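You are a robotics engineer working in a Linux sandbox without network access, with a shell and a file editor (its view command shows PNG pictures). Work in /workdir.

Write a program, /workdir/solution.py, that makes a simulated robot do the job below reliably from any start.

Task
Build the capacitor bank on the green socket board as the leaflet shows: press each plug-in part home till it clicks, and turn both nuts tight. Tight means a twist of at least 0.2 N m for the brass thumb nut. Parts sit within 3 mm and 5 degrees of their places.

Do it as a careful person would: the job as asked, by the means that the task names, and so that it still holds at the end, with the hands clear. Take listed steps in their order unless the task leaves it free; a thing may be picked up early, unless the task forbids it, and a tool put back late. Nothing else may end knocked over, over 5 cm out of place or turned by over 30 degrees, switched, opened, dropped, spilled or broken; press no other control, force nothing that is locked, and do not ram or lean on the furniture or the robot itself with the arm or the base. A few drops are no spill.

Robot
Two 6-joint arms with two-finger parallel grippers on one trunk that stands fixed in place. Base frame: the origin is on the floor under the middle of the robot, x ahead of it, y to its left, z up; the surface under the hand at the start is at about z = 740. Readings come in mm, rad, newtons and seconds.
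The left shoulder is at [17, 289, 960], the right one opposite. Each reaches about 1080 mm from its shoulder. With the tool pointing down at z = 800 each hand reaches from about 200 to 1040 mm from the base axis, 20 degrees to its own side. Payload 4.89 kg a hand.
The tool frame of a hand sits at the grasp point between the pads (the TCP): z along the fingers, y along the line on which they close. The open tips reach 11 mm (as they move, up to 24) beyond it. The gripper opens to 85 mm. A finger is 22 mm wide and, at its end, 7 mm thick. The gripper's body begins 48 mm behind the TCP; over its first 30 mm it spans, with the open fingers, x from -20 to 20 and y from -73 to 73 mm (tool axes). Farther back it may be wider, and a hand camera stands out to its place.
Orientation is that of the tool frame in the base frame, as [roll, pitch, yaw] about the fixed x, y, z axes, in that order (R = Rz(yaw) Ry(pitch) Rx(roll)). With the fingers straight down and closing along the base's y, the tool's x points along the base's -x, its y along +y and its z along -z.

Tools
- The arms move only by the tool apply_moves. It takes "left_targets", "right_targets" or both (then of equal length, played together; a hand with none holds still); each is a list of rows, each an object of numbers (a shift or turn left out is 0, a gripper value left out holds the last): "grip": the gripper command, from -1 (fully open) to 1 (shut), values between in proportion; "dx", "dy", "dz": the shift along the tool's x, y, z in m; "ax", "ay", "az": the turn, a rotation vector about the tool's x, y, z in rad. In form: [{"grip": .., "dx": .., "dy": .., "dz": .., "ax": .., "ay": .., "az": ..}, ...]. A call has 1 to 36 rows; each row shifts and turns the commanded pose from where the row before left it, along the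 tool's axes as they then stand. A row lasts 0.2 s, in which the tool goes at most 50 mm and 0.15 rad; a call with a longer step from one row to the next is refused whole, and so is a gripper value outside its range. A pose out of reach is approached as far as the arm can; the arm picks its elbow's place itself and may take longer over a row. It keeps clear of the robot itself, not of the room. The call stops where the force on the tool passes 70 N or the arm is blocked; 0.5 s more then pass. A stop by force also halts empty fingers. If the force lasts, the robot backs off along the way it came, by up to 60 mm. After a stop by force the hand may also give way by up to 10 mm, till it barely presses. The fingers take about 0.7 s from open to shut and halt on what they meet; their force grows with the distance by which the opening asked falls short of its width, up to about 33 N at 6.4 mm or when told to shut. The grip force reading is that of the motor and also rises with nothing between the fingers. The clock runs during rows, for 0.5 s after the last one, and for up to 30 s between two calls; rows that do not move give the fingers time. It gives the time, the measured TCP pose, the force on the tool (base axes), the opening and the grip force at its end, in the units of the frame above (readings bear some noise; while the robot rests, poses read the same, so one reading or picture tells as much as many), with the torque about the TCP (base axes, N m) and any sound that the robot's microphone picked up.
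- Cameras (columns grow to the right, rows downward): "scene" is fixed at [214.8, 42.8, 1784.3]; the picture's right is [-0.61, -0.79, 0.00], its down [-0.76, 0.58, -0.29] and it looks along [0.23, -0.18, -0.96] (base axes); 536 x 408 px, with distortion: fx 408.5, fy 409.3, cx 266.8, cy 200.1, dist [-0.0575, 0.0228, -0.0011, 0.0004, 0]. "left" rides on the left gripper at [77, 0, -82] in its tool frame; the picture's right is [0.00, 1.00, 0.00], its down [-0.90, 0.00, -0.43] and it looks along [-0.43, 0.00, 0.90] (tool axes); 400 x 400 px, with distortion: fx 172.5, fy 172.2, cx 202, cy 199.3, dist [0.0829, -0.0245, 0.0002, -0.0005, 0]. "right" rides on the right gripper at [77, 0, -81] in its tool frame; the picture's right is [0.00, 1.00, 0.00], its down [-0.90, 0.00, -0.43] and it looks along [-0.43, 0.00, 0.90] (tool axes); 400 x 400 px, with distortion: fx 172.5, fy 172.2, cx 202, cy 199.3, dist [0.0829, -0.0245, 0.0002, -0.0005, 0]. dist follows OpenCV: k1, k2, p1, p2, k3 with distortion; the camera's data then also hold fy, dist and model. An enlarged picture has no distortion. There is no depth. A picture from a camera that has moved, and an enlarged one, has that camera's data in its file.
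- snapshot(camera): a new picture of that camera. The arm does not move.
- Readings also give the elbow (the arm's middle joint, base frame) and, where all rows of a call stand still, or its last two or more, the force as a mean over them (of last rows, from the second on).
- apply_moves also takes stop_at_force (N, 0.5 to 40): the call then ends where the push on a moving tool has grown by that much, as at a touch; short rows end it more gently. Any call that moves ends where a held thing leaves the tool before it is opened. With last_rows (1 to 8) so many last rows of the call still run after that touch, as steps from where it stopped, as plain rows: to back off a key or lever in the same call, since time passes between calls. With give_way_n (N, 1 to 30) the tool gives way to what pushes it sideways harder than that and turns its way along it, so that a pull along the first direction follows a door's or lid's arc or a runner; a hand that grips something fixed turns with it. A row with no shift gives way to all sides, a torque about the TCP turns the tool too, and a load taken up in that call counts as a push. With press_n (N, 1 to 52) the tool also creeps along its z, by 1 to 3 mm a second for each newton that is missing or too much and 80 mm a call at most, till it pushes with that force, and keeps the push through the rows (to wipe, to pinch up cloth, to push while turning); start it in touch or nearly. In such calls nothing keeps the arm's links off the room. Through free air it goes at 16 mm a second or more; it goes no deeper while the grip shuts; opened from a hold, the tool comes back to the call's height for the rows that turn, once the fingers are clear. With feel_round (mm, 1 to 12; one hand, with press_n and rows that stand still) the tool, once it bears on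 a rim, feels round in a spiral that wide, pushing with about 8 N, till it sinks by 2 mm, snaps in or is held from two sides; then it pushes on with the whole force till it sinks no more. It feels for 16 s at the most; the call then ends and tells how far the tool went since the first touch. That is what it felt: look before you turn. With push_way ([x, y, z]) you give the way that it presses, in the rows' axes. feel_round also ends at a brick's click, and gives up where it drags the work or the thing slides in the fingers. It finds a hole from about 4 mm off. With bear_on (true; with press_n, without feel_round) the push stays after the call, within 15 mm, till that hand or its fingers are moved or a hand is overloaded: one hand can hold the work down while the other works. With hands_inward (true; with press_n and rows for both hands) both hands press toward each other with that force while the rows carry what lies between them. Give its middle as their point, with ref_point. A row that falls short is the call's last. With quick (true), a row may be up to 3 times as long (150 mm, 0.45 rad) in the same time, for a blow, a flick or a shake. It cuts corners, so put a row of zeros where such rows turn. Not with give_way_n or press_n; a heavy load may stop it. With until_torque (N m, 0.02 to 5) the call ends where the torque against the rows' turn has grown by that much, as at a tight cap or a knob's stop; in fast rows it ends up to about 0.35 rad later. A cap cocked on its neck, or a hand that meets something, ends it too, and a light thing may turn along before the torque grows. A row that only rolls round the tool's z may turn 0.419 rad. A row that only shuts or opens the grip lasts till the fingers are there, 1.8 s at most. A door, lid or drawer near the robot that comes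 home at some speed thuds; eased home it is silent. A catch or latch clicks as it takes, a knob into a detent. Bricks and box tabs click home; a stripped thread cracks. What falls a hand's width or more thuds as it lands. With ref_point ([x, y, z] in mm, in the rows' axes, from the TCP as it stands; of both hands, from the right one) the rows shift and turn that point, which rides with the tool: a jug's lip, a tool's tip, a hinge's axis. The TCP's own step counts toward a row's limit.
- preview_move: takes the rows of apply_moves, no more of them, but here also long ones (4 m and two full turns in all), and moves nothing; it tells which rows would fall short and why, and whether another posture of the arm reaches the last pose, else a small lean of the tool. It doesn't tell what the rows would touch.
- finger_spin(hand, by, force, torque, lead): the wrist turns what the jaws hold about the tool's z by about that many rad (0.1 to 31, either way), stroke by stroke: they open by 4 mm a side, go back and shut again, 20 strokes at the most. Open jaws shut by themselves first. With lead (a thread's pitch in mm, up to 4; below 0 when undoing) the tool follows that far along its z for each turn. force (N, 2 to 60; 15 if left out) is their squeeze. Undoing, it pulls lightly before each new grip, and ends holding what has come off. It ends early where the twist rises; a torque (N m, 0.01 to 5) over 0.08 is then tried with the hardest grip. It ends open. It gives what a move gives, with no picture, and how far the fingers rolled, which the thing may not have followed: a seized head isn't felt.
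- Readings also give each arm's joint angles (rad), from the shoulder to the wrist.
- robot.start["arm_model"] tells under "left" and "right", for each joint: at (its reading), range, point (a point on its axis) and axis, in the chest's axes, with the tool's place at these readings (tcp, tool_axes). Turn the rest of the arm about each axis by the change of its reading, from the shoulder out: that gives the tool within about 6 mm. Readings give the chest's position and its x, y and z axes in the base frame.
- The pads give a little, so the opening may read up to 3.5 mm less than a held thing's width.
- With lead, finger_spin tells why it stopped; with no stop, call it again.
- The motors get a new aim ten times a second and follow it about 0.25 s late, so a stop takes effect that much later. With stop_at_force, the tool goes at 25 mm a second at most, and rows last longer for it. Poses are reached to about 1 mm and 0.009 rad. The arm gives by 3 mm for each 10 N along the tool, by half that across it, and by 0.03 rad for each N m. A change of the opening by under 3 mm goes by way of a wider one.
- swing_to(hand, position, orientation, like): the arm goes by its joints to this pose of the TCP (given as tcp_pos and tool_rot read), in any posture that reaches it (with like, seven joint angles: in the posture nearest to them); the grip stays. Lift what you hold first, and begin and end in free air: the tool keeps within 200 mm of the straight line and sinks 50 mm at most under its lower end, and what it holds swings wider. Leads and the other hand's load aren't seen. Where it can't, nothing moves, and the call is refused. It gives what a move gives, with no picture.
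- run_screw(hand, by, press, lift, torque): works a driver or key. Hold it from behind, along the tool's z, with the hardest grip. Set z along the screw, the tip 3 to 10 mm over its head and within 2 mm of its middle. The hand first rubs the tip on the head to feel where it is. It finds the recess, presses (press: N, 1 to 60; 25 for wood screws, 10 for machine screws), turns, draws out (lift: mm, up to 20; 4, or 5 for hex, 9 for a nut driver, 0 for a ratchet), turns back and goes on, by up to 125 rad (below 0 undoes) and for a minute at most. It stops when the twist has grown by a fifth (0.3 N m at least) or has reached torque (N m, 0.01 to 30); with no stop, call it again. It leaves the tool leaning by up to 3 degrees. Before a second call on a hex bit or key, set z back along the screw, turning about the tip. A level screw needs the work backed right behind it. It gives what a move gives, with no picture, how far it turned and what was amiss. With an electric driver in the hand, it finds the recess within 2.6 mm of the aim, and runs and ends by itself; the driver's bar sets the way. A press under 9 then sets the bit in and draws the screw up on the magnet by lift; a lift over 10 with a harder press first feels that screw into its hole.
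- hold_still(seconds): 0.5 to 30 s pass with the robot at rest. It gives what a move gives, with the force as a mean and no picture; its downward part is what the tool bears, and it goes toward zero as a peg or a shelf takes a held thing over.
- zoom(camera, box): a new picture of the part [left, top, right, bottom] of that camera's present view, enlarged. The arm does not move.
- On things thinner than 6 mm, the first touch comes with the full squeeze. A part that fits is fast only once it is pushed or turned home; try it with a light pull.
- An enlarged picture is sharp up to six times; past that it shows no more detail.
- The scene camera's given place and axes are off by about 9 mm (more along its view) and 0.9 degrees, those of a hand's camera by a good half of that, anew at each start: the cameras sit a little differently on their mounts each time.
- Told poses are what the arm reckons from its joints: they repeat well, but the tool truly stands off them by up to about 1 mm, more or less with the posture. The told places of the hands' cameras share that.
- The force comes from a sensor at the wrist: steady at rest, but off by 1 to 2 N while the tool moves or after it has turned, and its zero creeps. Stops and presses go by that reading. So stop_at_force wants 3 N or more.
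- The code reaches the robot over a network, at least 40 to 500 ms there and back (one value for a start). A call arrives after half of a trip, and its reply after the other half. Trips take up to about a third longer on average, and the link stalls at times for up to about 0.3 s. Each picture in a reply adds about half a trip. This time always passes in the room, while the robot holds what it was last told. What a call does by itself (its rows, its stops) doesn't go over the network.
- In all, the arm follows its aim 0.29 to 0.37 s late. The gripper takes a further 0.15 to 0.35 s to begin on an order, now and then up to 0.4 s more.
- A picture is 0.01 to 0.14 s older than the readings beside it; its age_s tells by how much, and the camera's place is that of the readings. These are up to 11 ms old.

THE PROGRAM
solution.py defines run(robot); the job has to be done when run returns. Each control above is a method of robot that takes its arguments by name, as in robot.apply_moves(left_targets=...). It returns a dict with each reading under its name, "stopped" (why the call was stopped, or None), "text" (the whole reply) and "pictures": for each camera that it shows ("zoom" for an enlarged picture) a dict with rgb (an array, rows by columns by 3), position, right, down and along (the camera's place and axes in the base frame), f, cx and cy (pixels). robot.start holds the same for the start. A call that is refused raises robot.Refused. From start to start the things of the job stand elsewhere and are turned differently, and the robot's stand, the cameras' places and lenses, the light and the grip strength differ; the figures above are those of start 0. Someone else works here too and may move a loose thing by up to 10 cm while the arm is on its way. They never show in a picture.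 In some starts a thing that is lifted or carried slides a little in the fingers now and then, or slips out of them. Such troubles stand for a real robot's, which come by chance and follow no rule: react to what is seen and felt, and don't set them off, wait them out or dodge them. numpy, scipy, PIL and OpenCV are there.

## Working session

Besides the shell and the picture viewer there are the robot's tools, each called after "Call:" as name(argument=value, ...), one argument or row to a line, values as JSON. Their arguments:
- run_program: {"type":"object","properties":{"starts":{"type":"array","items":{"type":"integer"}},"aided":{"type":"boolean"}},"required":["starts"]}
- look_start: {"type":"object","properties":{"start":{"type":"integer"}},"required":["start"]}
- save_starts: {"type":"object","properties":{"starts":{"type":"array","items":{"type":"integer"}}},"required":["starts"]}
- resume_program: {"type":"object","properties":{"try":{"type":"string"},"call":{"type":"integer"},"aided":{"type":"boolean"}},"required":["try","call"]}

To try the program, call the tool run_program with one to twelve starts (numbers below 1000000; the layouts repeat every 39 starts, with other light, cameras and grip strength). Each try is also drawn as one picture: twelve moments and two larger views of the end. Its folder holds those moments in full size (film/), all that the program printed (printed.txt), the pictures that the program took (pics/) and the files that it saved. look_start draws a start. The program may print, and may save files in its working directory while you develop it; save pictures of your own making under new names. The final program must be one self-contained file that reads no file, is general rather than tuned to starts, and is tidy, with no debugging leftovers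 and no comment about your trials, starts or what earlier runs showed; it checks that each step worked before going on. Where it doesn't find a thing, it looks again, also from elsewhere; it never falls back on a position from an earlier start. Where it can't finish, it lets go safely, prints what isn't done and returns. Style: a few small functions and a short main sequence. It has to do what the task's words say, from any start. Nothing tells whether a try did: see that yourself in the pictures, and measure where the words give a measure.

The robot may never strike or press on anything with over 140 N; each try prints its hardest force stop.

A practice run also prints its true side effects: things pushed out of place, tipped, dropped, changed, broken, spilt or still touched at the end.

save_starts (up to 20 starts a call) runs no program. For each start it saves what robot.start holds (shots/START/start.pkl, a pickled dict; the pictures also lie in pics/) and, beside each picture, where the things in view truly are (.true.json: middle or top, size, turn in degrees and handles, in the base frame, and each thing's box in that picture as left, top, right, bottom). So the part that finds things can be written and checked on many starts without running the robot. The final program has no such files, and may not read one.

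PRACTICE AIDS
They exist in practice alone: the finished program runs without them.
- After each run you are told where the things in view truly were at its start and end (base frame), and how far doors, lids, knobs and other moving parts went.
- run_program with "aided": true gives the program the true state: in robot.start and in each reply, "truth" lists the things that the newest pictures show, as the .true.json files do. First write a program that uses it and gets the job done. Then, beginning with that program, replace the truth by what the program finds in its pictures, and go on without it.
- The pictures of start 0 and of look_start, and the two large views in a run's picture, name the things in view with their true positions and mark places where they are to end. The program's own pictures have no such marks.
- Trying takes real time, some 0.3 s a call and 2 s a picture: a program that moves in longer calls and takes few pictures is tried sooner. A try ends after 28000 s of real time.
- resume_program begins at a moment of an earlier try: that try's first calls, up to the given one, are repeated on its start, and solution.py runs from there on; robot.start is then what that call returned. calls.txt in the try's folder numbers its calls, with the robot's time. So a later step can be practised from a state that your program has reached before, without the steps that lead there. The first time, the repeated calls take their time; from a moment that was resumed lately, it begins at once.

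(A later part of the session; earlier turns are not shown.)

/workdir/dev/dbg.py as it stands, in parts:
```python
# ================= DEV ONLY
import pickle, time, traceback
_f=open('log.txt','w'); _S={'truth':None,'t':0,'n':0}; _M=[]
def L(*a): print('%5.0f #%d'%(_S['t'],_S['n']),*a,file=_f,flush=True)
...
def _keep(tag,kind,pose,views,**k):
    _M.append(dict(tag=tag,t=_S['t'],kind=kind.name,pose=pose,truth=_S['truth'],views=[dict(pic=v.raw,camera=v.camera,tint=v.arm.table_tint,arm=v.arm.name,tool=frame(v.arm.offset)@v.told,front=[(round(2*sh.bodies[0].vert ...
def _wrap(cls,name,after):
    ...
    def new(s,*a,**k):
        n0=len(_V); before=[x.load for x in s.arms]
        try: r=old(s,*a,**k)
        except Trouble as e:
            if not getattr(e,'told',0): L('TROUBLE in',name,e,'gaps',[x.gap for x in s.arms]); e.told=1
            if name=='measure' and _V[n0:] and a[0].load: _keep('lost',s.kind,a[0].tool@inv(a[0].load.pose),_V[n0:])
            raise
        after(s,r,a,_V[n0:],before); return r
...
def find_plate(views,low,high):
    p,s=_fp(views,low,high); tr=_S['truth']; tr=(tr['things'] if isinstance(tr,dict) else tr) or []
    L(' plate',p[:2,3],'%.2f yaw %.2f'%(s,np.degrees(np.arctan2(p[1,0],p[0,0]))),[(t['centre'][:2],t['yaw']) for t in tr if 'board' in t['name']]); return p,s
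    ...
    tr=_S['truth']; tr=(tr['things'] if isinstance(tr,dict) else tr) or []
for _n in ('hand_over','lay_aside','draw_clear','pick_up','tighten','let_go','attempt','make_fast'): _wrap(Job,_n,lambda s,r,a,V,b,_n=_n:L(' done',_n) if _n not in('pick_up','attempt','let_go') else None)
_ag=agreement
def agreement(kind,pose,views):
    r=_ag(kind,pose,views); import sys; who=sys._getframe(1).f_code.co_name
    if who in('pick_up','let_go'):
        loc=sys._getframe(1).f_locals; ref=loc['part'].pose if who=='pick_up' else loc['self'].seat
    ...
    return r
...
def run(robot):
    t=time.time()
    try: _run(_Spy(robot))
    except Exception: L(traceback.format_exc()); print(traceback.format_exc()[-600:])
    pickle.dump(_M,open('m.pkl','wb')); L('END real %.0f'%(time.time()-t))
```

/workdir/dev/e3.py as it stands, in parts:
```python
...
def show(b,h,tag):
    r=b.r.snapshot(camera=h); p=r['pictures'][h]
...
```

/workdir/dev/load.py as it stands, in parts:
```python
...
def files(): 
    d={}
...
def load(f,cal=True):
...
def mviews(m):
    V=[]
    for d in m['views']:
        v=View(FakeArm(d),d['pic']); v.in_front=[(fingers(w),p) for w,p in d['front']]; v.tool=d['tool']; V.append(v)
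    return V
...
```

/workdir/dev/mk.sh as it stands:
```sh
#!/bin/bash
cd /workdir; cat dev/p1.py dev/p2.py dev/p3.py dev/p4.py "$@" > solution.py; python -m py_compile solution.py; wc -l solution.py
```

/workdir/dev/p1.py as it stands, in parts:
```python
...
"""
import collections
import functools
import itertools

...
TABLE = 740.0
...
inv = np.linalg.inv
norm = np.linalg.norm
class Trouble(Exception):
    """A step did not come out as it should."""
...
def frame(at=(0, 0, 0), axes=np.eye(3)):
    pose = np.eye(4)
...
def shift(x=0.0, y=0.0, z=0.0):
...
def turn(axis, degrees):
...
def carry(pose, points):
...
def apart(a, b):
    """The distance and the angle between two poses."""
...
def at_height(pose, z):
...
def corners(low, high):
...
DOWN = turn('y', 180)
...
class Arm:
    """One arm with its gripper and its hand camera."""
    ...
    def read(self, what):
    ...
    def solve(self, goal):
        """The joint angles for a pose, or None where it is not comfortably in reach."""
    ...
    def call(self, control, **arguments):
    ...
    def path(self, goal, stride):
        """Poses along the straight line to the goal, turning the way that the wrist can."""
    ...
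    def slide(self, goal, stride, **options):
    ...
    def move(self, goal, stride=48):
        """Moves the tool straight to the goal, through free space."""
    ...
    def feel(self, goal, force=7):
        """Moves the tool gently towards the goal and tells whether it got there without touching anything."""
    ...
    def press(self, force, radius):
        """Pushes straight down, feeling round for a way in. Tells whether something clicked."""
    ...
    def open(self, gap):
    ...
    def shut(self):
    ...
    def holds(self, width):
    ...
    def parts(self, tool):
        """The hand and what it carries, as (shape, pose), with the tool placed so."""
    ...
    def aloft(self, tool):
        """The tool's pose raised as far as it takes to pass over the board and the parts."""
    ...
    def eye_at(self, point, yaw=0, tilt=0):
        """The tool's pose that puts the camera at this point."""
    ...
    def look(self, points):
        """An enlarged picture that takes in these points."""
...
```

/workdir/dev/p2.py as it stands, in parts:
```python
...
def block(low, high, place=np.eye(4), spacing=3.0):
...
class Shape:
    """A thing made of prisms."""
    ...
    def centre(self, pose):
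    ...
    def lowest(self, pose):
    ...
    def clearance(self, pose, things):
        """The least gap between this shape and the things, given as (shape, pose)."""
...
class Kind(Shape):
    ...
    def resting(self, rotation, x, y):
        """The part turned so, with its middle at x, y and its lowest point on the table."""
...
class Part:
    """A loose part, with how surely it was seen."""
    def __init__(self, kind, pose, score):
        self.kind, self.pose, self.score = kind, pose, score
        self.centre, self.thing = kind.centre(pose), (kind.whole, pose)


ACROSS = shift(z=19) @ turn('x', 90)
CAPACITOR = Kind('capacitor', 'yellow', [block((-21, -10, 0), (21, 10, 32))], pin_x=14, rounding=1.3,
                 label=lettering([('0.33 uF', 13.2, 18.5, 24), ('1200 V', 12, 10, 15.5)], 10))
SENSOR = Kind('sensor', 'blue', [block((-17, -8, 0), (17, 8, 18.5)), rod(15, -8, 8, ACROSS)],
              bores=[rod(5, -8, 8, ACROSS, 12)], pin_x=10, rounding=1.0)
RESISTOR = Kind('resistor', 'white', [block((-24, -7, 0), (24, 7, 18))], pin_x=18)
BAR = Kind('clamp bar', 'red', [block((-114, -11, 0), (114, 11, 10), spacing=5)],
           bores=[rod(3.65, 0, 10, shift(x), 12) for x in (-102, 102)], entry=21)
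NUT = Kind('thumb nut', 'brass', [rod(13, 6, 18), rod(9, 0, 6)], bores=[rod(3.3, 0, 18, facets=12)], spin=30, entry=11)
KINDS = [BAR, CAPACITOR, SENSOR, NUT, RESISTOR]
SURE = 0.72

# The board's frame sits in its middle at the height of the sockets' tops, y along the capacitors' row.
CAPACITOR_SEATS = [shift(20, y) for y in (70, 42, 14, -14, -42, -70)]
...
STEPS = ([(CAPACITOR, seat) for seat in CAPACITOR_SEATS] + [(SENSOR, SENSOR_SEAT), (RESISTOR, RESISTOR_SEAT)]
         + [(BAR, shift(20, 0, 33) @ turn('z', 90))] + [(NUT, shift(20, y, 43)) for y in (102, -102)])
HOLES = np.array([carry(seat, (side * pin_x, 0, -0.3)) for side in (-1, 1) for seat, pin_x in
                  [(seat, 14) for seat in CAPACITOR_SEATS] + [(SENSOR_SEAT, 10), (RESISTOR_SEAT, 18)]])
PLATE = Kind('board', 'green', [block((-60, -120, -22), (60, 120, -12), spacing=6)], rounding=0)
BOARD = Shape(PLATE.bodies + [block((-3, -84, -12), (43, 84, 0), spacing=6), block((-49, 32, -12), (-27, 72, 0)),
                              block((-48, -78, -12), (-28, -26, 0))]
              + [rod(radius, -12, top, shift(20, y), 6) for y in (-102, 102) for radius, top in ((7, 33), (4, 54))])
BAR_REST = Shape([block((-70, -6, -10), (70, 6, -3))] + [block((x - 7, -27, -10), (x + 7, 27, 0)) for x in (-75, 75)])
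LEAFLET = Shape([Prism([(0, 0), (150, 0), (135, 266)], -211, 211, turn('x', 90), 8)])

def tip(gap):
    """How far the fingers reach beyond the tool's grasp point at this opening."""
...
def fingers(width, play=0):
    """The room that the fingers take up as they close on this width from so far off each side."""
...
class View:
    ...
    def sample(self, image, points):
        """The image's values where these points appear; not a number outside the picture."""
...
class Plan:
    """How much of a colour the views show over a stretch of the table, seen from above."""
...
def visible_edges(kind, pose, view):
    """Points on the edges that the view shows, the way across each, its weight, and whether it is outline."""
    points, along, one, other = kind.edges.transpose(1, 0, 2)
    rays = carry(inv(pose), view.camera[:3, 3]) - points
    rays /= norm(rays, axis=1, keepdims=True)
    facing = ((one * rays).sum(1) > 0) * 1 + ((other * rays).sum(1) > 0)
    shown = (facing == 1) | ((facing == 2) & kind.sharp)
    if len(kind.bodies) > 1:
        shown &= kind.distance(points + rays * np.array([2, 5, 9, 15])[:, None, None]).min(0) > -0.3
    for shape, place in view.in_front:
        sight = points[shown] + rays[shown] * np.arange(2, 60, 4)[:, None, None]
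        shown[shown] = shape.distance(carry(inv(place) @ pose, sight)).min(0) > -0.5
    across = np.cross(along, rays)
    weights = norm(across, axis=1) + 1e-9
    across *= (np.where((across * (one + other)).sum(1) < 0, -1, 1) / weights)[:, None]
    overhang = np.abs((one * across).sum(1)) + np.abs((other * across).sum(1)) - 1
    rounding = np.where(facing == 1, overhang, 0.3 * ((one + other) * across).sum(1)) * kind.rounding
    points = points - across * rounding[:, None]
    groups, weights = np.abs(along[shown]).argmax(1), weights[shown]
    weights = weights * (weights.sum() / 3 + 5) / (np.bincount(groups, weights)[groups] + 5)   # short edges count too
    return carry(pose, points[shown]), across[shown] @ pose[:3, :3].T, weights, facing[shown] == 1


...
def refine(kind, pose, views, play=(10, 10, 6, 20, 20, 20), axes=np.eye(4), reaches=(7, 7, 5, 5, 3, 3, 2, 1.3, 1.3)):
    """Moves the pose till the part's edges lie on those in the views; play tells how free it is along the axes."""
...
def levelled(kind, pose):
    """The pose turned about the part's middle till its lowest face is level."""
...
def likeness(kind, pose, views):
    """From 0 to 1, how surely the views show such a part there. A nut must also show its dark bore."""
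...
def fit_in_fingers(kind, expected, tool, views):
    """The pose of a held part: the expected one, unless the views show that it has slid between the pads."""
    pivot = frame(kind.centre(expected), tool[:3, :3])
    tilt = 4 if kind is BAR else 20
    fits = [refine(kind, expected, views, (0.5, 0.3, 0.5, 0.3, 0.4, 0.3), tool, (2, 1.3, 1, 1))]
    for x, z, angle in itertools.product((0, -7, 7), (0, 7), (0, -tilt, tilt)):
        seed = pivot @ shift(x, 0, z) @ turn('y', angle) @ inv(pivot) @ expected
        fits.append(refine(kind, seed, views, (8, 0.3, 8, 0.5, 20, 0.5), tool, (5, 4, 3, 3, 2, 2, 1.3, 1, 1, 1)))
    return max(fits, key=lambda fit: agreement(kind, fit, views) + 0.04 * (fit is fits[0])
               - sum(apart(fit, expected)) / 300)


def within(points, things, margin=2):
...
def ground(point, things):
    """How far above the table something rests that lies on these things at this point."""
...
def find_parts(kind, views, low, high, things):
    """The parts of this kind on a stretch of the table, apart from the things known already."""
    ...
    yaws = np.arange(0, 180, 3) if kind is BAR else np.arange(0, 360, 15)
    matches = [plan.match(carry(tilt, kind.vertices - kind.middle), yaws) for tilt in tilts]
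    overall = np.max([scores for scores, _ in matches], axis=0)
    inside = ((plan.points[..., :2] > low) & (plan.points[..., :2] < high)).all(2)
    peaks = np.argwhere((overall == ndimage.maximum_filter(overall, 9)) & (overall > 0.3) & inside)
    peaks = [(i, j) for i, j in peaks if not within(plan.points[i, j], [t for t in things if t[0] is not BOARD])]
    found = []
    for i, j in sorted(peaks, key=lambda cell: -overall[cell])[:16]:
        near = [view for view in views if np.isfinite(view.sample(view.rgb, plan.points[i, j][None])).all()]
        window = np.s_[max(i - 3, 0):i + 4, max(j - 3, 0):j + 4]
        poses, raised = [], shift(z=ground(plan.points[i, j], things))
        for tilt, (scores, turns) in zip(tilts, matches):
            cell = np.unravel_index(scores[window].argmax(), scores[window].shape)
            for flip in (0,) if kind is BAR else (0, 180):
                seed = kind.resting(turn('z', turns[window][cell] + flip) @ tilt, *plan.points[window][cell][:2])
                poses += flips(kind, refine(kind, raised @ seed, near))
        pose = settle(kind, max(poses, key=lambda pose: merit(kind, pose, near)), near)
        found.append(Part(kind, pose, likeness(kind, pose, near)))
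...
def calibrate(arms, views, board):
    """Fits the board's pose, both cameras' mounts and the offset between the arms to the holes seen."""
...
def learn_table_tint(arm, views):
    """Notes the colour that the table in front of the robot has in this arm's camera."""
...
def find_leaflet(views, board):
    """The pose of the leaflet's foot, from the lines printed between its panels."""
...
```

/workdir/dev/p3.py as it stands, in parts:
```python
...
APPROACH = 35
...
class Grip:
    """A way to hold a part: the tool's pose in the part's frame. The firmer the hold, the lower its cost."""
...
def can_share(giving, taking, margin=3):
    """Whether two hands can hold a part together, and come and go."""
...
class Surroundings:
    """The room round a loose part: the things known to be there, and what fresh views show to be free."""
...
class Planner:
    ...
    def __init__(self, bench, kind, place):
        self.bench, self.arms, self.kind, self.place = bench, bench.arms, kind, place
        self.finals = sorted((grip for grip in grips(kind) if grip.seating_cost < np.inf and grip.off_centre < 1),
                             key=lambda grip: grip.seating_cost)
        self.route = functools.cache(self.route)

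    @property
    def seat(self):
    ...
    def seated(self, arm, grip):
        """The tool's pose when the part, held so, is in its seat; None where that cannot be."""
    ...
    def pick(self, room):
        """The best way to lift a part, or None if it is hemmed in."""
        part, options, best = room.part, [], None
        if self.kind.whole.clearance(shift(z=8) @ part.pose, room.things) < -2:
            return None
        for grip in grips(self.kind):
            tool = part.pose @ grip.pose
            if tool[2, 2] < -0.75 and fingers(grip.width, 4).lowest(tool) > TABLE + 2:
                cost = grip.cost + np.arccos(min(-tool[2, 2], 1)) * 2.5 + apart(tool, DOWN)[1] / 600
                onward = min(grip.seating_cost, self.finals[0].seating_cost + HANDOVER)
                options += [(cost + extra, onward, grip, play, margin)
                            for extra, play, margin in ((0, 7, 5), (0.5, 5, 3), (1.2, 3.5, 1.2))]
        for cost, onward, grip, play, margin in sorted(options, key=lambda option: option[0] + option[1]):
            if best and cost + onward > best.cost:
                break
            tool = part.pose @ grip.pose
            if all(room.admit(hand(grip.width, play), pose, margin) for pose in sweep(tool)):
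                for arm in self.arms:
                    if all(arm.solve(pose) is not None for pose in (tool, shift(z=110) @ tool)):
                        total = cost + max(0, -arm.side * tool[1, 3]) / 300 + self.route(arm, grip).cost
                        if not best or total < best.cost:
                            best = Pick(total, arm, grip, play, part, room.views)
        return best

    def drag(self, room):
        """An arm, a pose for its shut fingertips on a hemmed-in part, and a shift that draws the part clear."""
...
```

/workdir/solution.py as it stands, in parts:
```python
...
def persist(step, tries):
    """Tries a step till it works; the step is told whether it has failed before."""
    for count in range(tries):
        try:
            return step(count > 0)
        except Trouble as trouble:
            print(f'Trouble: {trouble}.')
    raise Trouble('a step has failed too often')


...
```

View /workdir/view/a.png

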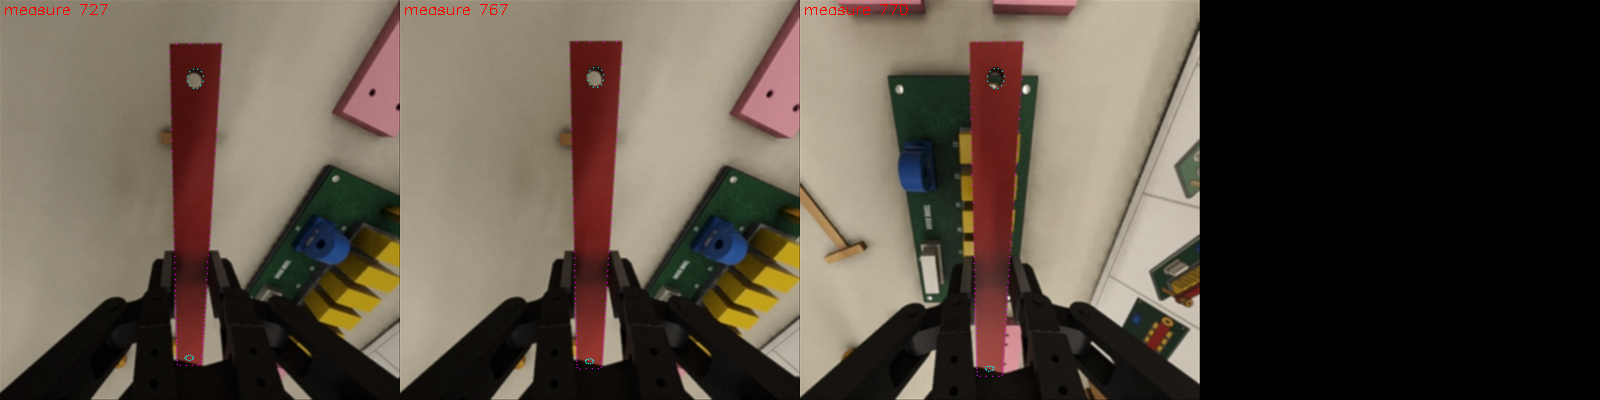

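```bash
cd /workdir; cp -r dev dev_019; python - <<'E'
import re
def sub(f,a,b,n=1):
    s=open(f).read(); assert s.count(a)>=1,(f,a); 
    if n==1: assert s.count(a)==1,(f,a,s.count(a))
    open(f,'w').write(s.replace(a,b))
p1,p2,p3,p4=['dev/p%d.py'%i for i in (1,2,3,4)]
sub(p1,"import collections\n","import collections\nimport contextlib\n")
# sure per kind
sub(p2,"""        self.centre, self.thing = kind.centre(pose), (kind.whole, pose)
""","""        self.centre, self.thing = kind.centre(pose), (kind.whole, pose)
        self.sure = score > (0.82 if kind.colour == 'white' else 0.72)
""")
sub(p2,"SURE = 0.72\n","")
sub(p2,"""    tilt = 4 if kind is BAR else 20
""","""    tilt, sink = (4, 0) if kind is BAR else (20, 7)
""")
sub(p2,"itertools.product((0, -7, 7), (0, 7), (0, -tilt, tilt))","itertools.product((0, -7, 7), {0, sink}, (0, -tilt, tilt))")
sub(p2,"(8, 0.3, 8, 0.5, 20, 0.5), tool, (5, 4, 3, 3, 2, 2, 1.3, 1, 1, 1)))","(8, 0.3, sink + 0.3, 0.5, 20, 0.5), tool,\n                           (5, 4, 3, 3, 2, 2, 1.3, 1, 1, 1)))")
sub(p2,"""        near = [view for view in views if np.isfinite(view.sample(view.rgb, plan.points[i, j][None])).all()]
""","""        near = [view for view in views if np.isfinite(view.sample(view.rgb, plan.points[i, j][None])).all()] or views
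""")
sub(p3,"""        self.route = functools.cache(self.route)
""","""        self.route, self.failed = functools.cache(self.route), []
""")
sub(p3,"""                cost = grip.cost + np.arccos(min(-tool[2, 2], 1)) * 2.5 + apart(tool, DOWN)[1] / 600
""","""                cost = grip.cost + np.arccos(min(-tool[2, 2], 1)) * 2.5 + apart(tool, DOWN)[1] / 600
                cost += 2 * sum(max(apart(tool, failed)) < 10 for failed in self.failed)
""")
E
cat > dev/p4.py <<'E'


# ---------------------------------------------------------------- the bench

def square(centre, half):
    return np.array(centre) + corners((-half, -half, 0), (half, half, 0))


class Bench:
    """The arms, and what they have seen of the things on the table."""
    SLANTS = [(-55, 115, 225), (-55, -115, 225), (-125, 20, 225)]

    def __init__(self, robot):
        readings = dict(robot.start)
        self.arms = [Arm(robot, name, readings) for name in ('left', 'right')]
        self.board, self.leaflet, self.rest = None, None, None
        self.built, self.loose, self.views, self.retries = [], [], [], 0
        self.stations = itertools.cycle([(-30, 265, 185), (-10, 340, 235), (-75, 180, 235), (-50, 280, 235)])

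    @property
    def fixed(self):
        furniture = [(BOARD, self.board), (LEAFLET, self.leaflet), (BAR_REST, self.rest)]
        return ([thing for thing in furniture if thing[1] is not None]
                + [(kind, self.board @ place) for kind, place in self.built])

    def clear_of_leaflet(self, arm, tools):
        return self.leaflet is None or all(shape.clearance(pose, [(LEAFLET, self.leaflet)]) > 12
                                           for tool in tools for shape, pose in arm.parts(tool))

    def travel(self, arm, goal):
        """Takes the hand up into free air and round the leaflet, to the goal or to right above it."""
        arm.move(arm.aloft(arm.tool))
        goal = arm.aloft(goal)
        if not self.clear_of_leaflet(arm, arm.path(goal, 30)):
            for pose in (arm.tool, goal):
                too_near = max(0, carry(inv(self.leaflet), pose[:3, 3])[0] + 120)
                arm.move(frame(-too_near * self.leaflet[:3, 0]) @ pose)
        arm.move(goal)

    def park(self, arm):
        self.travel(arm, shift(450, arm.side * 400, TABLE + 260) @ DOWN)

    def make_way(self, arm):
        self.park(self.arms[arm is self.arms[0]])

    def arm_for(self, point):
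        """The arm on this point's side, with the other out of its way."""
        arm = self.arms[int(point[1] < self.board[1, 3] / 2)]
        self.make_way(arm)
        return arm

    def survey(self):
        """Takes pictures of the whole table, each time from other places."""
        (back, out, half), self.views = next(self.stations), []
        for arm in self.arms:
            arm.open(85)
        for x, arm in itertools.product((770, 455), self.arms):
            self.travel(arm, arm.eye_at((x + back, arm.side * out, TABLE + 420)))
            self.views += [arm.look(square((x, arm.side * y, TABLE), half)) for y in (115, 390)]

    def find_board(self):
        """Finds the board and the leaflet, and calibrates the cameras on the board's holes."""
        self.survey()
        for arm in self.arms:
            learn_table_tint(arm, self.views)
        rough, views = find_plate(self.views, (300, -400), (900, 400))[0], []
        for arm in self.arms:
            self.make_way(arm)
            side = arm.side
            for offset, yaw, tilt in (((-70, 0, 300), 0, 0), ((-30, side * 70, 210), 0, 0), ((0, -90, 215), 85, 0),
                                      ((0, 90, 215), -85, 0), ((0, side * 170, 190), -side * 90, -35)):
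                self.travel(arm, arm.eye_at(rough[:3, 3] + offset, yaw, tilt))
                views.append(arm.look(carry(rough, corners((-48, -82, 0), (45, 82, 0)))))
        self.board = calibrate(self.arms, views, rough)
        self.review()

    def follow_board(self):
        """Sees whether the board, which lies loose, has shifted."""
        arm = min(self.arms, key=lambda arm: (arm.load is not None, apart(arm.tool, self.board)[0]))
        self.make_way(arm)
        for half, offset in ((140, (10, 0, 250)), (260, (-40, 0, 400)), (140, (0, 20, 280))):
            middle = self.board[:3, 3]
            pose, score = find_plate([self.look_at(arm, middle, half, offset)], middle - 260, middle + 260)
            moved = norm(carry(pose, HOLES) - carry(self.board, HOLES), axis=1).max()
            if score > 0.5 and moved > 1.7:
                self.board = at_height(pose, middle[2])
            if half < 200 and score > (0.35 if moved < 1.7 else 0.5):
                return
        raise Trouble('the board does not show clearly')

    def review(self):
        """Works out from the last survey where the leaflet and the loose parts are."""
        self.leaflet = find_leaflet(self.views, self.board)
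        middle = self.board[:2, 3]
        self.take_stock(self.views, middle + (-390, -480), middle + (330, 420), KINDS)

    def take_stock(self, views, low, high, kinds):
        """Replaces what was known of the loose parts on this stretch by what the views show."""
        self.loose = [part for part in self.loose if part.kind not in kinds
                      or (part.centre[:2] < low).any() or (part.centre[:2] > high).any()]
        wanted = [kind for kind, _ in STEPS[len(self.built):]]
        sockets = [(kind, self.board @ place) for kind, place in STEPS if kind.pins]
        for kind in filter(wanted.__contains__, kinds):
            look_alikes = sockets if kind in (SENSOR, RESISTOR) else []
            self.loose += find_parts(kind, views, low, high, self.fixed + self.others() + look_alikes)

    def others(self, part=None):
        return [other.thing for other in self.loose if other is not part and other.sure]

    def look_at(self, arm, point, half, offset):
        """A picture of a spot, from this offset across the tool."""
        for yaw, flip in itertools.product((0, -90, 90, -135, 135), (1, -1)):
            way = carry(turn('z', arm.side * yaw), np.multiply(offset, (1, arm.side * flip, 1)))
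            tool = arm.eye_at(point + way, arm.side * yaw)
            if arm.solve(tool) is not None and self.clear_of_leaflet(arm, [tool]):
                self.travel(arm, tool)
                return arm.look(square(point, half))
        raise Trouble(f'no view of {point.round()}')

    def look_twice(self, point, half):
        arm, slant = self.arm_for(point), self.SLANTS[self.retries % len(self.SLANTS)]
        return [self.look_at(arm, point, half, offset) for offset in ((-10, 0, 235), slant)]

    def inspect(self, rough):
        """Looks closely at where a part was seen. Returns the room round each part of its kind there."""
        kind, point = rough.kind, np.r_[rough.centre[:2], TABLE + 12]
        self.loose = [part for part in self.loose if part is not rough]
        views = self.look_twice(point, 140 if kind is BAR else 115)
        self.take_stock(views, point[:2] - 80, point[:2] + 80, KINDS if kind is BAR else KINDS[1:])
        near = [part for part in self.loose if part.kind is kind and norm(part.centre[:2] - point[:2]) < 55]
        self.loose = [part for part in self.loose if part not in near or part.sure]
        near = [part for part in near if part.sure]
        if kind is BAR and near and self.rest is None and kind.lowest(near[0].pose) > TABLE + 7:
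            self.rest = at_height(near[0].pose, TABLE + 10)
        return [Surroundings(part, self.fixed + self.others(part), views) for part in near]

    def candidates(self, kind, failed):
        """The loose parts of a kind: untried ones first, then those on the board, then the surest and the freest."""
        def promise(part):
            return (-sum(norm(part.centre - tool[:3, 3]) < 40 for tool in failed) // 2,
                    part.sure and ground(part.centre, [(PLATE, self.board)]) > 0,
                    min(part.score, 0.85) * 200 + kind.clearance(part.pose, self.others(part)) + part.score)
        return sorted((part for part in self.loose if part.kind is kind), key=promise, reverse=True)

    def free_spot(self, near):
        """A bare spot on the table in front of the board."""
        middle = self.board[:2, 3]
        plan = Plan(self.views, 'table', middle + (-280, -330), middle + (-50, 300), TABLE)
        things = self.fixed + [part.thing for part in self.loose]
        bare = (plan.values > 0.5) & ~within(plan.points + (0, 0, 6), things, 0)
        room = ndimage.distance_transform_edt(np.pad(ndimage.binary_closing(bare), 1))[1:-1, 1:-1] * plan.CELL
        merits = np.minimum(room, 75) - norm(plan.points[..., :2] - near[:2], axis=2) / 40
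        return plan.points[np.unravel_index(merits.argmax(), merits.shape)]

    def lay_aside(self, arm):
        """Sets the part that a hand holds down on a bare spot, or the bar on its rest."""
        kind, grip = arm.load.kind, arm.load
        if kind is BAR and self.rest is not None:
            poses = [self.rest @ spin for spin in kind.spins]
        else:
            level, spot = levelled(kind, DOWN @ inv(grip.pose)), self.free_spot(arm.tool[:3, 3])
            poses = [kind.resting(turn('z', yaw) @ level, *spot[:2]) for yaw in range(0, 360, 45)]
        poses = [pose for pose in poses if all(arm.solve(shift(z=z) @ pose @ grip.pose) is not None for z in (0, 110))]
        if not poses:
            raise Trouble(f'there is no place for the {kind.name}')
        pose = min(poses, key=lambda pose: apart(pose @ grip.pose, DOWN)[1])
        self.make_way(arm)
        self.travel(arm, pose @ grip.pose)
        arm.feel(shift(z=-5) @ pose @ grip.pose, 4)
        arm.open(grip.width + 14)
        self.loose.append(Part(kind, pose, 1.0))
        arm.move(arm.aloft(arm.tool), 20)

    def empty_hands(self):
        """Lays aside what the hands hold, and looks for a part that has fallen."""
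        for arm in self.arms:
            if not arm.load:
                continue
            arm.shut()
            if arm.gap > 8:
                self.lay_aside(arm)
            else:
                self.survey()
                self.review()


# ---------------------------------------------------------------- handling one part

class Job(Planner):
    """Brings one part from the table to its seat."""

    def choose(self):
        """Finds a part that can be lifted; failing that, draws one clear or surveys the table anew."""
        hemmed_in = []
        for rough in self.bench.candidates(self.kind, self.failed)[:6]:
            rooms = self.bench.inspect(rough)
            picks = [pick for pick in map(self.pick, rooms) if pick]
            if picks:
                return min(picks, key=lambda pick: pick.cost)
            hemmed_in += rooms
        for room in hemmed_in:
            plan = self.drag(room)
            if plan:
                self.draw_clear(room.part, *plan)
                raise Trouble(f'a {self.kind.name} was hemmed in and had to be drawn clear')
        self.bench.survey()
        self.bench.review()
        raise Trouble(f'no {self.kind.name} could be lifted')

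    def draw_clear(self, part, arm, tool, way):
        self.bench.make_way(arm)
        arm.shut()
        self.bench.travel(arm, tool)
        if not arm.feel(shift(z=-6) @ tool, 4):
            arm.slide(way @ arm.tool, 2, press_n=8, push_way=(-arm.tool[2, :3]).tolist())
        arm.move(arm.aloft(arm.tool))
        arm.open(85)
        self.bench.loose = [Part(self.kind, way @ part.pose, part.score) if other is part else other
                            for other in self.bench.loose]

    def close_in(self, arm, tool):
        if not arm.feel(tool):
            arm.move(tool @ shift(z=-APPROACH))
            raise Trouble(f'the {arm.name} hand touched something on its way to the {self.kind.name}')

    def look_between(self, lookers, pose):
        """Pictures of the part at this pose, from hands whose fingers may hide some of it."""
        region = carry(pose, self.kind.middle + corners(-self.kind.size / 2 - 12, self.kind.size / 2 + 12))
        views = [looker.look(region) for looker in lookers]
        for view in views:
            view.in_front = [(fingers(looker.gap), looker.tool) for looker in lookers]
        return views

    def pick_up(self):
        """Lifts a part off the table and returns the arm that holds it."""
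        _, arm, grip, play, part, views = self.choose()
        kind, gap = self.kind, grip.width + 2 * play
        self.failed.append(part.pose @ grip.pose)
        self.bench.make_way(arm)
        arm.open(gap)
        ready = part.pose @ grip.pose @ shift(z=-APPROACH)
        self.bench.travel(arm, ready)
        if not arm.feel(ready):
            raise Trouble(f'something is in the way above the {kind.name}')
        close = self.look_between([arm], part.pose)
        pose = refine(kind, part.pose, views + close, (2, 2, 2, 1, 1, 3), reaches=(3, 2, 2, 1.3, 1.3))
        if agreement(kind, pose, close) < 0.6:
            raise Trouble(f'the {kind.name} is no longer where it was')
        tool = pose @ grip.pose
        self.close_in(arm, shift(z=max(0, TABLE + 2 - fingers(grip.width).lowest(tool))) @ tool)
        arm.shut()
        if not arm.holds(grip.width):
            arm.open(gap)
            raise Trouble(f'the fingers did not close properly on the {kind.name}')
        arm.load = grip
        self.bench.loose.remove(part)
        arm.move(shift(z=15) @ arm.tool, 5)
        arm.move(arm.aloft(arm.tool), 20)
        self.measure(arm)
        self.failed.pop()
        return arm

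    def measure(self, arm, *watchers):
        """Sees how the part really sits in the fingers, and returns its pose."""
        kind, expected = self.kind, arm.tool @ inv(arm.load.pose)
        if not arm.holds(arm.load.width):
            raise Trouble(f'the {kind.name} has slipped')
        views = self.look_between([arm, *watchers], expected)
        pose = fit_in_fingers(kind, expected, arm.tool, views)
        if agreement(kind, pose, views) < 0.55:
            raise Trouble(f'the {kind.name} does not show clearly in the fingers')
        arm.load = Grip(kind, inv(pose) @ arm.tool)
        return pose

    def hand_over(self, giver, route):
        """Passes the part to the other hand, unless it has shifted too far. Returns the arm that holds it."""
        taker, grip = self.other(giver), route.grip
        self.bench.travel(giver, route.meeting @ giver.load.pose)
        taker.open(grip.width + 11)
        ready = giver.tool @ inv(giver.load.pose) @ grip.pose
        self.bench.travel(taker, ready @ shift(z=-90))
        leaving = taker
        try:
            taker.move(ready @ shift(z=-APPROACH - 10), 20)
            tool = self.measure(giver, taker) @ grip.pose
            if can_share(giver.load, grip, 0) and apart(tool, ready)[1] < 15:
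                taker.move(tool @ shift(z=-APPROACH))
                self.close_in(taker, tool)
                taker.shut()
                if taker.holds(grip.width):
                    taker.load, leaving = grip, giver
                leaving.open((leaving.load or grip).width + 10)
                leaving.move(leaving.tool @ shift(z=-APPROACH - 10), 10)
                self.measure(self.other(leaving), leaving)
        finally:
            leaving.move(leaving.tool @ shift(z=-45))
            self.bench.park(leaving)
        return self.other(leaving)

    def set_in(self, arm):
        """Lowers the part on to its seat and presses it home. Tells whether it went in."""
        kind, tool = self.kind, self.seated(arm, arm.load)
        if tool is not None:
            self.bench.make_way(arm)
            self.bench.travel(arm, tool)
            self.measure(arm)
            tool = self.seated(arm, arm.load)
        if tool is None:
            return False
        arm.move(arm.aloft(tool))
        if arm.feel(shift(z=kind.entry + 2) @ tool):
            clicked = arm.press(16, 4) if kind.pins else arm.press(9, 3)
            if kind.pins and not clicked and (arm.tool - tool)[2, 3] < 6:
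                clicked = arm.press(28, 1)
            across, high = norm((arm.tool - tool)[:2, 3]), (arm.tool - tool)[2, 3]
            if clicked if kind.pins else across < 4 and high < (9.7 if kind is NUT else 3.5):
                return True
        arm.move(arm.aloft(arm.tool), 10)
        self.bench.follow_board()
        return False

    def tighten(self, arm):
        """Runs the nut down its stud till it has twice borne more than the twist that is asked for."""
        arm.load, borne = None, 0
        for _ in range(7):
            borne += 'torque' in str(arm.call('finger_spin', hand=arm.name, by=31, lead=1, torque=0.3)['stopped'])
            if borne == 2:
                return
        raise Trouble('the thumb nut does not get tight')

    def let_go(self, arm, width):
        """Leaves the part in its seat and checks that it sits there."""
        arm.open(width + 9)
        arm.move(shift(z=APPROACH) @ arm.tool, 12)
        views = self.look_between([arm], self.seat)
        pose = refine(self.kind, self.seat, views, (1, 1, 3, 2, 2, 2), reaches=(3, 3, 2, 1.3, 1.3))
        if agreement(self.kind, pose, views) < 0.55 or apart(pose, self.seat)[0] > 3.5:
            raise Trouble(f'the {self.kind.name} is not in its seat')

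    def deliver(self):
        """Takes a part from the table to its seat and makes it fast there."""
        arm, misses = self.pick_up(), 0
        for _ in range(6):
            route = self.route(arm, arm.load)
            if route.grip is None or misses == 2:
                break
            if route.meeting is not None:
                arm = self.hand_over(arm, route)
            elif self.set_in(arm):
                width = arm.load.width
                if self.kind is NUT:
                    self.tighten(arm)
                return self.let_go(arm, width)
            else:
                misses += 1
        raise Trouble(f'the {self.kind.name} needs a better grip')

    def occupant(self):
        """The pose of a part that stands in the seat already, or None."""
        kind = self.kind
        views = self.bench.look_twice(kind.centre(self.seat), 130 if kind is BAR else 60)
        fits = [refine(kind, shift(z=z) @ self.seat, views, (2, 2, 6, 3, 3, 3)) for z in (0, 7)]
        part = max((Part(kind, fit, likeness(kind, fit, views)) for fit in fits), key=lambda part: part.score)
        off = (part.pose - self.seat)[:3, 3]
        return part.pose if part.sure and norm(off[:2]) < 3 and -3 < off[2] < kind.entry else None

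    def make_fast(self, pose):
        """Presses a part home with shut fingertips, or tightens a nut, that stands in its seat."""
        kind, arm = self.kind, self.bench.arm_for(pose[:3, 3])
        gap, height = (26, 4) if kind is NUT else (0, kind.size[2])
        tool = frame(carry(pose, (0, 0, height))) @ DOWN @ shift(z=-tip(gap))
        arm.open(gap + 10 * (kind is NUT))
        self.bench.travel(arm, tool)
        if kind is NUT:
            self.close_in(arm, tool)
            self.tighten(arm)
        elif arm.feel(shift(z=-4) @ tool, 4):
            raise Trouble(f'there is no {kind.name} in the seat')
        else:
            arm.press(25, 1)
        arm.move(shift(z=3) @ arm.tool)
        self.let_go(arm, 50)

    def attempt(self):
        self.bench.empty_hands()
        self.bench.follow_board()
        pose = self.occupant() if self.bench.retries else None
        if pose is None:
            self.deliver()
        else:
            self.make_fast(pose)
        self.bench.built.append((self.kind, self.place))


# ---------------------------------------------------------------- the job

def persist(bench, step, tries):
    """Tries a step till it works. A picture that shows too little to fit a part to is a trouble like any other."""
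    for bench.retries in range(tries):
        try:
            return step()
        except (Trouble, ValueError, cv2.error) as trouble:
            print(f'Trouble: {trouble}.')
    raise Trouble('a step has failed too often')


def run(robot):
    bench = Bench(robot)
    with contextlib.suppress(Trouble):
        persist(bench, bench.find_board, 4)
        for kind, place in STEPS:
            persist(bench, Job(bench, kind, place).attempt, 16)
    for step in [bench.empty_hands] + [functools.partial(bench.park, arm) for arm in bench.arms]:
        with contextlib.suppress(Trouble):
            persist(bench, step, 2)
    left = [kind.name for kind, _ in STEPS[len(bench.built):]]
    print('Not fitted: ' + ', '.join(left) if left else 'The capacitor bank is built.')
E
grep -n SURE dev/p?.py; python - <<'E'
s=open('/workdir/dev/dbg.py').read()
s=s.replace("import pickle, time, traceback","import pickle, time, traceback, resource")
s=s.replace("""        n0=len(_V); before=[x.load for x in s.arms]
""","""        if name in('attempt',): _V.clear()
        n0=len(_V); before=[x.load for x in s.arms]
""")
s=s.replace("""            raise
        after(""","""            raise
        except Exception as e:
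            if not getattr(e,'told',0): L('EXCEPTION in',name,traceback.format_exc()[-700:]); e.told=1
            raise
        after(""")
s=s.replace("for _n in ('hand_over','lay_aside',","_wrap(Bench,'lay_aside',lambda s,r,a,V,b:L(' done lay_aside'))\n_wrap(Bench,'find_board',lambda *a:None)\nfor _n in ('hand_over',")
s=s.replace("L('END real %.0f'%(time.time()-t))","L('END real %.0f'%(time.time()-t),'rss',resource.getrusage(resource.RUSAGE_SELF).ru_maxrss//1000)")
open('/workdir/dev/dbg.py','w').write(s)
E
dev/mk.sh dev/dbg.py; sed -n 1,30p dev/t12.py
```

```text
1507 solution.py
exec(open('/workdir/dev/load.py').read())
R=collections.defaultdict(list)
for r in sys.argv[1:]:
  n=0
  for m in mload(r):
    if m['tag']!='measure' or len(m['views'])!=1: continue
    kind=KK[m['kind']]; views=mviews(m); t=mtruth(m); tool=m['views'][0]['tool']
    n+=1
    if t is None or (kind is CAPACITOR and n%5>1): continue
    expected=m['expected']; pivot = frame(kind.centre(expected), tool[:3, :3])
    e=lambda p:np.r_[(tool[:3,:3].T@(kind.whole.centre(p)-t['centre']))[[0,2]],np.degrees(twist(tool,p@inv(expected)@tool)[1])].round(0).astype(int)
    out=[]
    for dx,dz,a in ((0,0,0),(4,0,0),(0,-4,0),(0,-9,0),(0,0,9),(-4,-4,-8)):
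        if kind is BAR: a/=3
        ex=pivot@shift(dx,0,dz)@turn('y',a)@inv(pivot)@expected
        p=fit_in_fingers(kind,ex,tool,views); out.append('%.2f %s'%(agreement(kind,p,views),e(p)))
    print(r[4:],'%4.0f'%m['t'],m['kind'][:6],' | '.join(out))
```

```bash
cd /workdir; python - <<'E'
s=open('/workdir/dev/p4.py').read()
s=s.replace("(-sum(norm(part.centre - tool[:3, 3]) < 40 for tool in failed) // 2,","(-(sum(norm(part.centre - tool[:3, 3]) < 40 for tool in failed) // 2),")
s=s.replace("""    for bench.retries in range(tries):
        try:
""","""    for count in range(tries):
        bench.retries = count
        try:
""")
open('/workdir/dev/p4.py','w').write(s)
E
sed -i 's/if t is None or (kind is CAPACITOR and n%5>1): continue/if t is None or kind is not BAR: continue/' dev/t12.py; python dev/t12.py 019_start52 019_start44 015_start7
cat > dev/t21.py <<'E'
exec(open('/workdir/dev/load.py').read()); exec(open('/workdir/dev/p4.py').read())
D=pickle.load(open(files()[24],'rb'))
class R: start=D['start']
b=Bench(R); b.board=shift(700,30,762); b.leaflet=shift(830,30,740)
def canlook(arm,point,offset):
    for yaw, flip in itertools.product((0, -90, 90, -135, 135), (1, -1)):
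        way = carry(turn('z', arm.side * yaw), np.multiply(offset, (1, arm.side * flip, 1)))
        tool = arm.eye_at(point + way, arm.side * yaw)
        if arm.solve(tool) is not None and b.clear_of_leaflet(arm, [tool]): return yaw
for x,y in ((977,304),(940,350),(1000,300),(930,280),(220,100),(230,-100),(250,0),(240,300),(920,-250),(930,-350),(800,-440),(400,-450),(300,0)):
    p=np.array([x,y,752.]); arm=b.arms[int(y<15)]
    out=[canlook(arm,p,o) for o in [(-10,0,235)]+Bench.SLANTS]
    res=[]
    for rot in (turn('z',20),turn('z',100),turn('z',40)@turn('x',90)):
        part=Part(CAPACITOR,CAPACITOR.resting(rot,x,y),1)
        room=Surroundings(part,b.fixed,[]); room.admit=lambda shape,pose,margin: shape.clearance(shift(z=margin - 1) @ pose, b.fixed) > margin
        t=time.time(); pk=Job(b,CAPACITOR,CAPACITOR_SEATS[0]).pick(room)
        res.append(None if pk is None else (pk.arm.name[0],round(float(pk.cost),1),round(time.time()-t)))
    print(x,y,out,res,flush=True)
E
python dev/t21.py
```

```text
start52  727 clamp  0.81 [-1 -1  3] | 0.84 [-1 -1  2] | 0.66 [-3 -5  6] | 0.67 [  0 -10  -6] | 0.81 [-1 -1  3] | 0.69 [-2 -5  5]
start52  767 clamp  0.83 [-1 -1  3] | 0.85 [ 0 -1  2] | 0.62 [ 0 -5  0] | 0.61 [  0 -10  -5] | 0.83 [ 0 -1  3] | 0.70 [-2 -5  5]
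start52  770 clamp  0.69 [0 2 0] | 0.70 [1 2 1] | 0.65 [ 0 -2  0] | 0.58 [ 1 -7 -5] | 0.69 [0 2 3] | 0.64 [-1 -2  1]
start44  887 clamp  0.86 [0 0 0] | 0.86 [0 0 0] | 0.67 [ 5 -4  1] | 0.56 [ 1 -9 -7] | 0.87 [0 0 0] | 0.67 [ 5 -4  1]
start44  891 clamp  0.88 [1 1 0] | 0.88 [0 1 0] | 0.80 [-2 -3  3] | 0.60 [-4 -8  6] | 0.88 [0 1 0] | 0.80 [-1 -3  3]
start7  769 clamp  0.99 [ 0 -1  0] | 0.99 [ 0 -1  0] | 0.98 [ 5 -5  1] | 0.62 [ -6 -10   6] | 0.99 [ 0 -1  0] | 0.98 [ 4 -5  1]
start7  772 clamp  0.99 [-1 -1  0] | 0.99 [-1 -1  0] | 0.97 [ 4 -5  1] | 0.62 [ -6 -10   6] | 0.99 [-1 -1  0] | 0.97 [ 4 -5  1]
977 304 [135, -90, -90, None] [('l', 3.2, 1), ('l', 7.6, 12), ('l', 5.9, 3)]
940 350 [90, -90, -90, 0] [('l', 1.7, 0), ('l', 1.6, 0), ('l', 4.7, 1)]
1000 300 [135, -90, -90, None] [('l', 8.0, 17), None, ('l', 5.9, 2)]
930 280 [None, 0, 0, -90] [('l', 3.4, 0), ('l', 7.4, 3), ('l', 5.9, 0)]
220 100 [0, 0, 0, 0] [('l', 1.7, 0), ('l', 1.6, 0), ('l', 4.7, 1)]
230 -100 [0, 0, 0, 0] [('r', 1.7, 0), ('r', 1.6, 0), ('r', 4.7, 1)]
250 0 [0, 0, 0, 0] [('l', 1.7, 0), ('l', 1.6, 0), ('l', 4.7, 1)]
240 300 [0, 0, 0, 0] [('r', 2.7, 0), ('r', 2.6, 0), ('r', 5.7, 2)]
920 -250 [90, 0, 0, 0] [('r', 1.8, 0), ('r', 3.6, 0), ('r', 5.8, 1)]
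930 -350 [-90, 0, 0, 0] [('r', 1.7, 0), ('r', 1.6, 0), ('r', 4.7, 1)]
800 -440 [0, 0, 0, 0] [('r', 1.7, 0), ('r', 1.6, 0), ('r', 4.7, 1)]
400 -450 [0, 0, 0, 0] [('r', 1.7, 0), ('r', 1.6, 0), ('r', 4.7, 1)]
300 0 [0, 0, 0, 0] [('l', 1.7, 0), ('l', 1.6, 0), ('l', 4.7, 1)]
```

```bash
cd /workdir; python - <<'E'
def sub(f,a,b):
    s=open(f).read(); assert s.count(a)==1,(f,a,s.count(a)); open(f,'w').write(s.replace(a,b))
p2,p4='dev/p2.py','dev/p4.py'
sub(p2,"""    tilt, sink = (4, 0) if kind is BAR else (20, 7)
""","""    tilt = 4 if kind is BAR else 20
""")
sub(p2,"itertools.product((0, -7, 7), {0, sink}, (0, -tilt, tilt))","itertools.product((0, -7, 7), (0, 7), (0, -tilt, tilt))")
sub(p2,"(8, 0.3, sink + 0.3, 0.5, 20, 0.5), tool,\n                           (5, 4, 3, 3, 2, 2, 1.3, 1, 1, 1)))","(8, 0.3, 8, 0.5, 20, 0.5), tool, (5, 4, 3, 3, 2, 2, 1.3, 1, 1, 1)))")
sub(p2,"np.arange(2, 60, 4)[:, None, None]","np.arange(2, max(60, kind.size[0]), 4)[:, None, None]")
sub(p2,"LEAFLET = Shape(","PALM = Shape([block((-20, -73, -80), (20, 73, -42))])\nLEAFLET = Shape(")
sub(p4,"view.in_front = [(fingers(looker.gap), looker.tool) for looker in lookers]","view.in_front = [(shape, looker.tool) for looker in lookers for shape in (fingers(looker.gap), PALM)]")
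sub('dev/load.py',"v.in_front=[(fingers(w),p) for w,p in d['front']]","v.in_front=[(s,p) for w,p in d['front'] for s in (fingers(w),PALM)]")
sub('dev/dbg.py',"for sh,p in v.in_front])","for sh,p in v.in_front if sh is not PALM])")
E
python dev/t12.py 019_start52 019_start44 015_start7
```

```text
start52  727 clamp  0.96 [ 0 -1  0] | 0.97 [0 1 0] | 0.96 [ 0 -1 -1] | 0.97 [0 0 0] | 0.97 [0 1 1] | 0.95 [ 0 -2 -1]
start52  767 clamp  0.96 [ 0 -1  0] | 0.97 [1 1 0] | 0.96 [ 0 -1  0] | 0.97 [0 0 0] | 0.93 [ 0 -1  3] | 0.96 [ 0 -1 -1]
start52  770 clamp  0.86 [0 2 0] | 0.86 [ 1  2 -1] | 0.84 [ 0 -2  0] | 0.86 [0 1 0] | 0.84 [0 2 3] | 0.85 [ 1 -1 -2]
start44  887 clamp  0.85 [0 0 0] | 0.90 [0 3 2] | 0.91 [0 4 2] | 0.87 [0 1 0] | 0.89 [0 0 3] | 0.91 [1 4 2]
start44  891 clamp  0.85 [1 1 0] | 0.89 [1 6 3] | 0.89 [1 4 1] | 0.86 [0 1 0] | 0.86 [0 1 3] | 0.89 [1 4 2]
start7  769 clamp  0.99 [ 0 -1  0] | 0.99 [ 0 -1  0] | 0.97 [ 0 -5  0] | 0.99 [-2 -4  0] | 0.99 [ 0 -1  0] | 0.99 [0 0 0]
start7  772 clamp  0.98 [-1 -1  0] | 0.98 [ 0  0 -1] | 0.96 [-1 -5  0] | 0.98 [-2 -4  0] | 0.98 [-1 -1  0] | 0.98 [-1 -2  1]
```

```bash
cd /workdir; python - <<'E'
def sub(f,a,b):
    s=open(f).read(); assert s.count(a)==1,(f,a,s.count(a)); open(f,'w').write(s.replace(a,b))
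sub('dev/p4.py',"""        for yaw, flip in itertools.product((0, -90, 90, -135, 135), (1, -1)):
            way = carry(turn('z', arm.side * yaw), np.multiply(offset, (1, arm.side * flip, 1)))
            tool = arm.eye_at(point + way, arm.side * yaw)
""","""        for back, yaw, flip in itertools.product((0, 40, 80), (0, -90, 90, -135, 135), (1, -1)):
            way = carry(turn('z', arm.side * yaw), np.multiply(offset, (1, arm.side * flip, 1)))
            tool = arm.eye_at(point + way + (-back, arm.side * back / 2, 0), arm.side * yaw)
""")
sub('dev/t21.py',"""    for yaw, flip in itertools.product((0, -90, 90, -135, 135), (1, -1)):""","""    for back, yaw, flip in itertools.product((0,40,80),(0, -90, 90, -135, 135), (1, -1)):""")
sub('dev/t21.py',"point + way,","point + way + (-back, arm.side * back / 2, 0),")
sub('dev/t21.py',"return yaw","return back,yaw")
s=open('dev/t21.py').read(); s=s[:s.index('for x,y in')]+"""
for y in range(-480,421,60):
    print(y,' '.join(''.join('-' if r is None else str(r[0]//40) for r in [canlook(b.arms[int(y<15)],np.array([x,y,752.]),o) for o in [(-10,0,235)]+Bench.SLANTS]) for x in (760,800,850,900,950,1000)))
"""
open('dev/t22.py','w').write(s)
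E
python dev/t22.py; dev/mk.sh dev/dbg.py
```

```text
-480 0000 0000 0000 0000 0000 0000
-420 0000 0000 0000 0000 0000 0000
-360 0000 0000 0000 0000 0000 0000
-300 0000 0000 0000 0000 0000 0000
-240 0000 0000 0000 0000 0000 1001
-180 0000 0000 0000 0000 1001 -111
-120 0000 0000 0000 1000 2001 -222
-60 0000 0000 0000 1000 2001 -222
0 0000 0000 0000 1000 2001 -222
60 0000 0000 0000 1000 2001 -222
120 0000 0000 0000 1000 2001 -222
180 0000 0000 0000 1000 2001 -222
240 0000 0000 0000 0000 2001 -111
300 0000 0000 0000 0000 0000 0001
360 0000 0000 0000 0000 0000 0000
420 0000 0000 0000 0000 0000 0000
1508 solution.py
```

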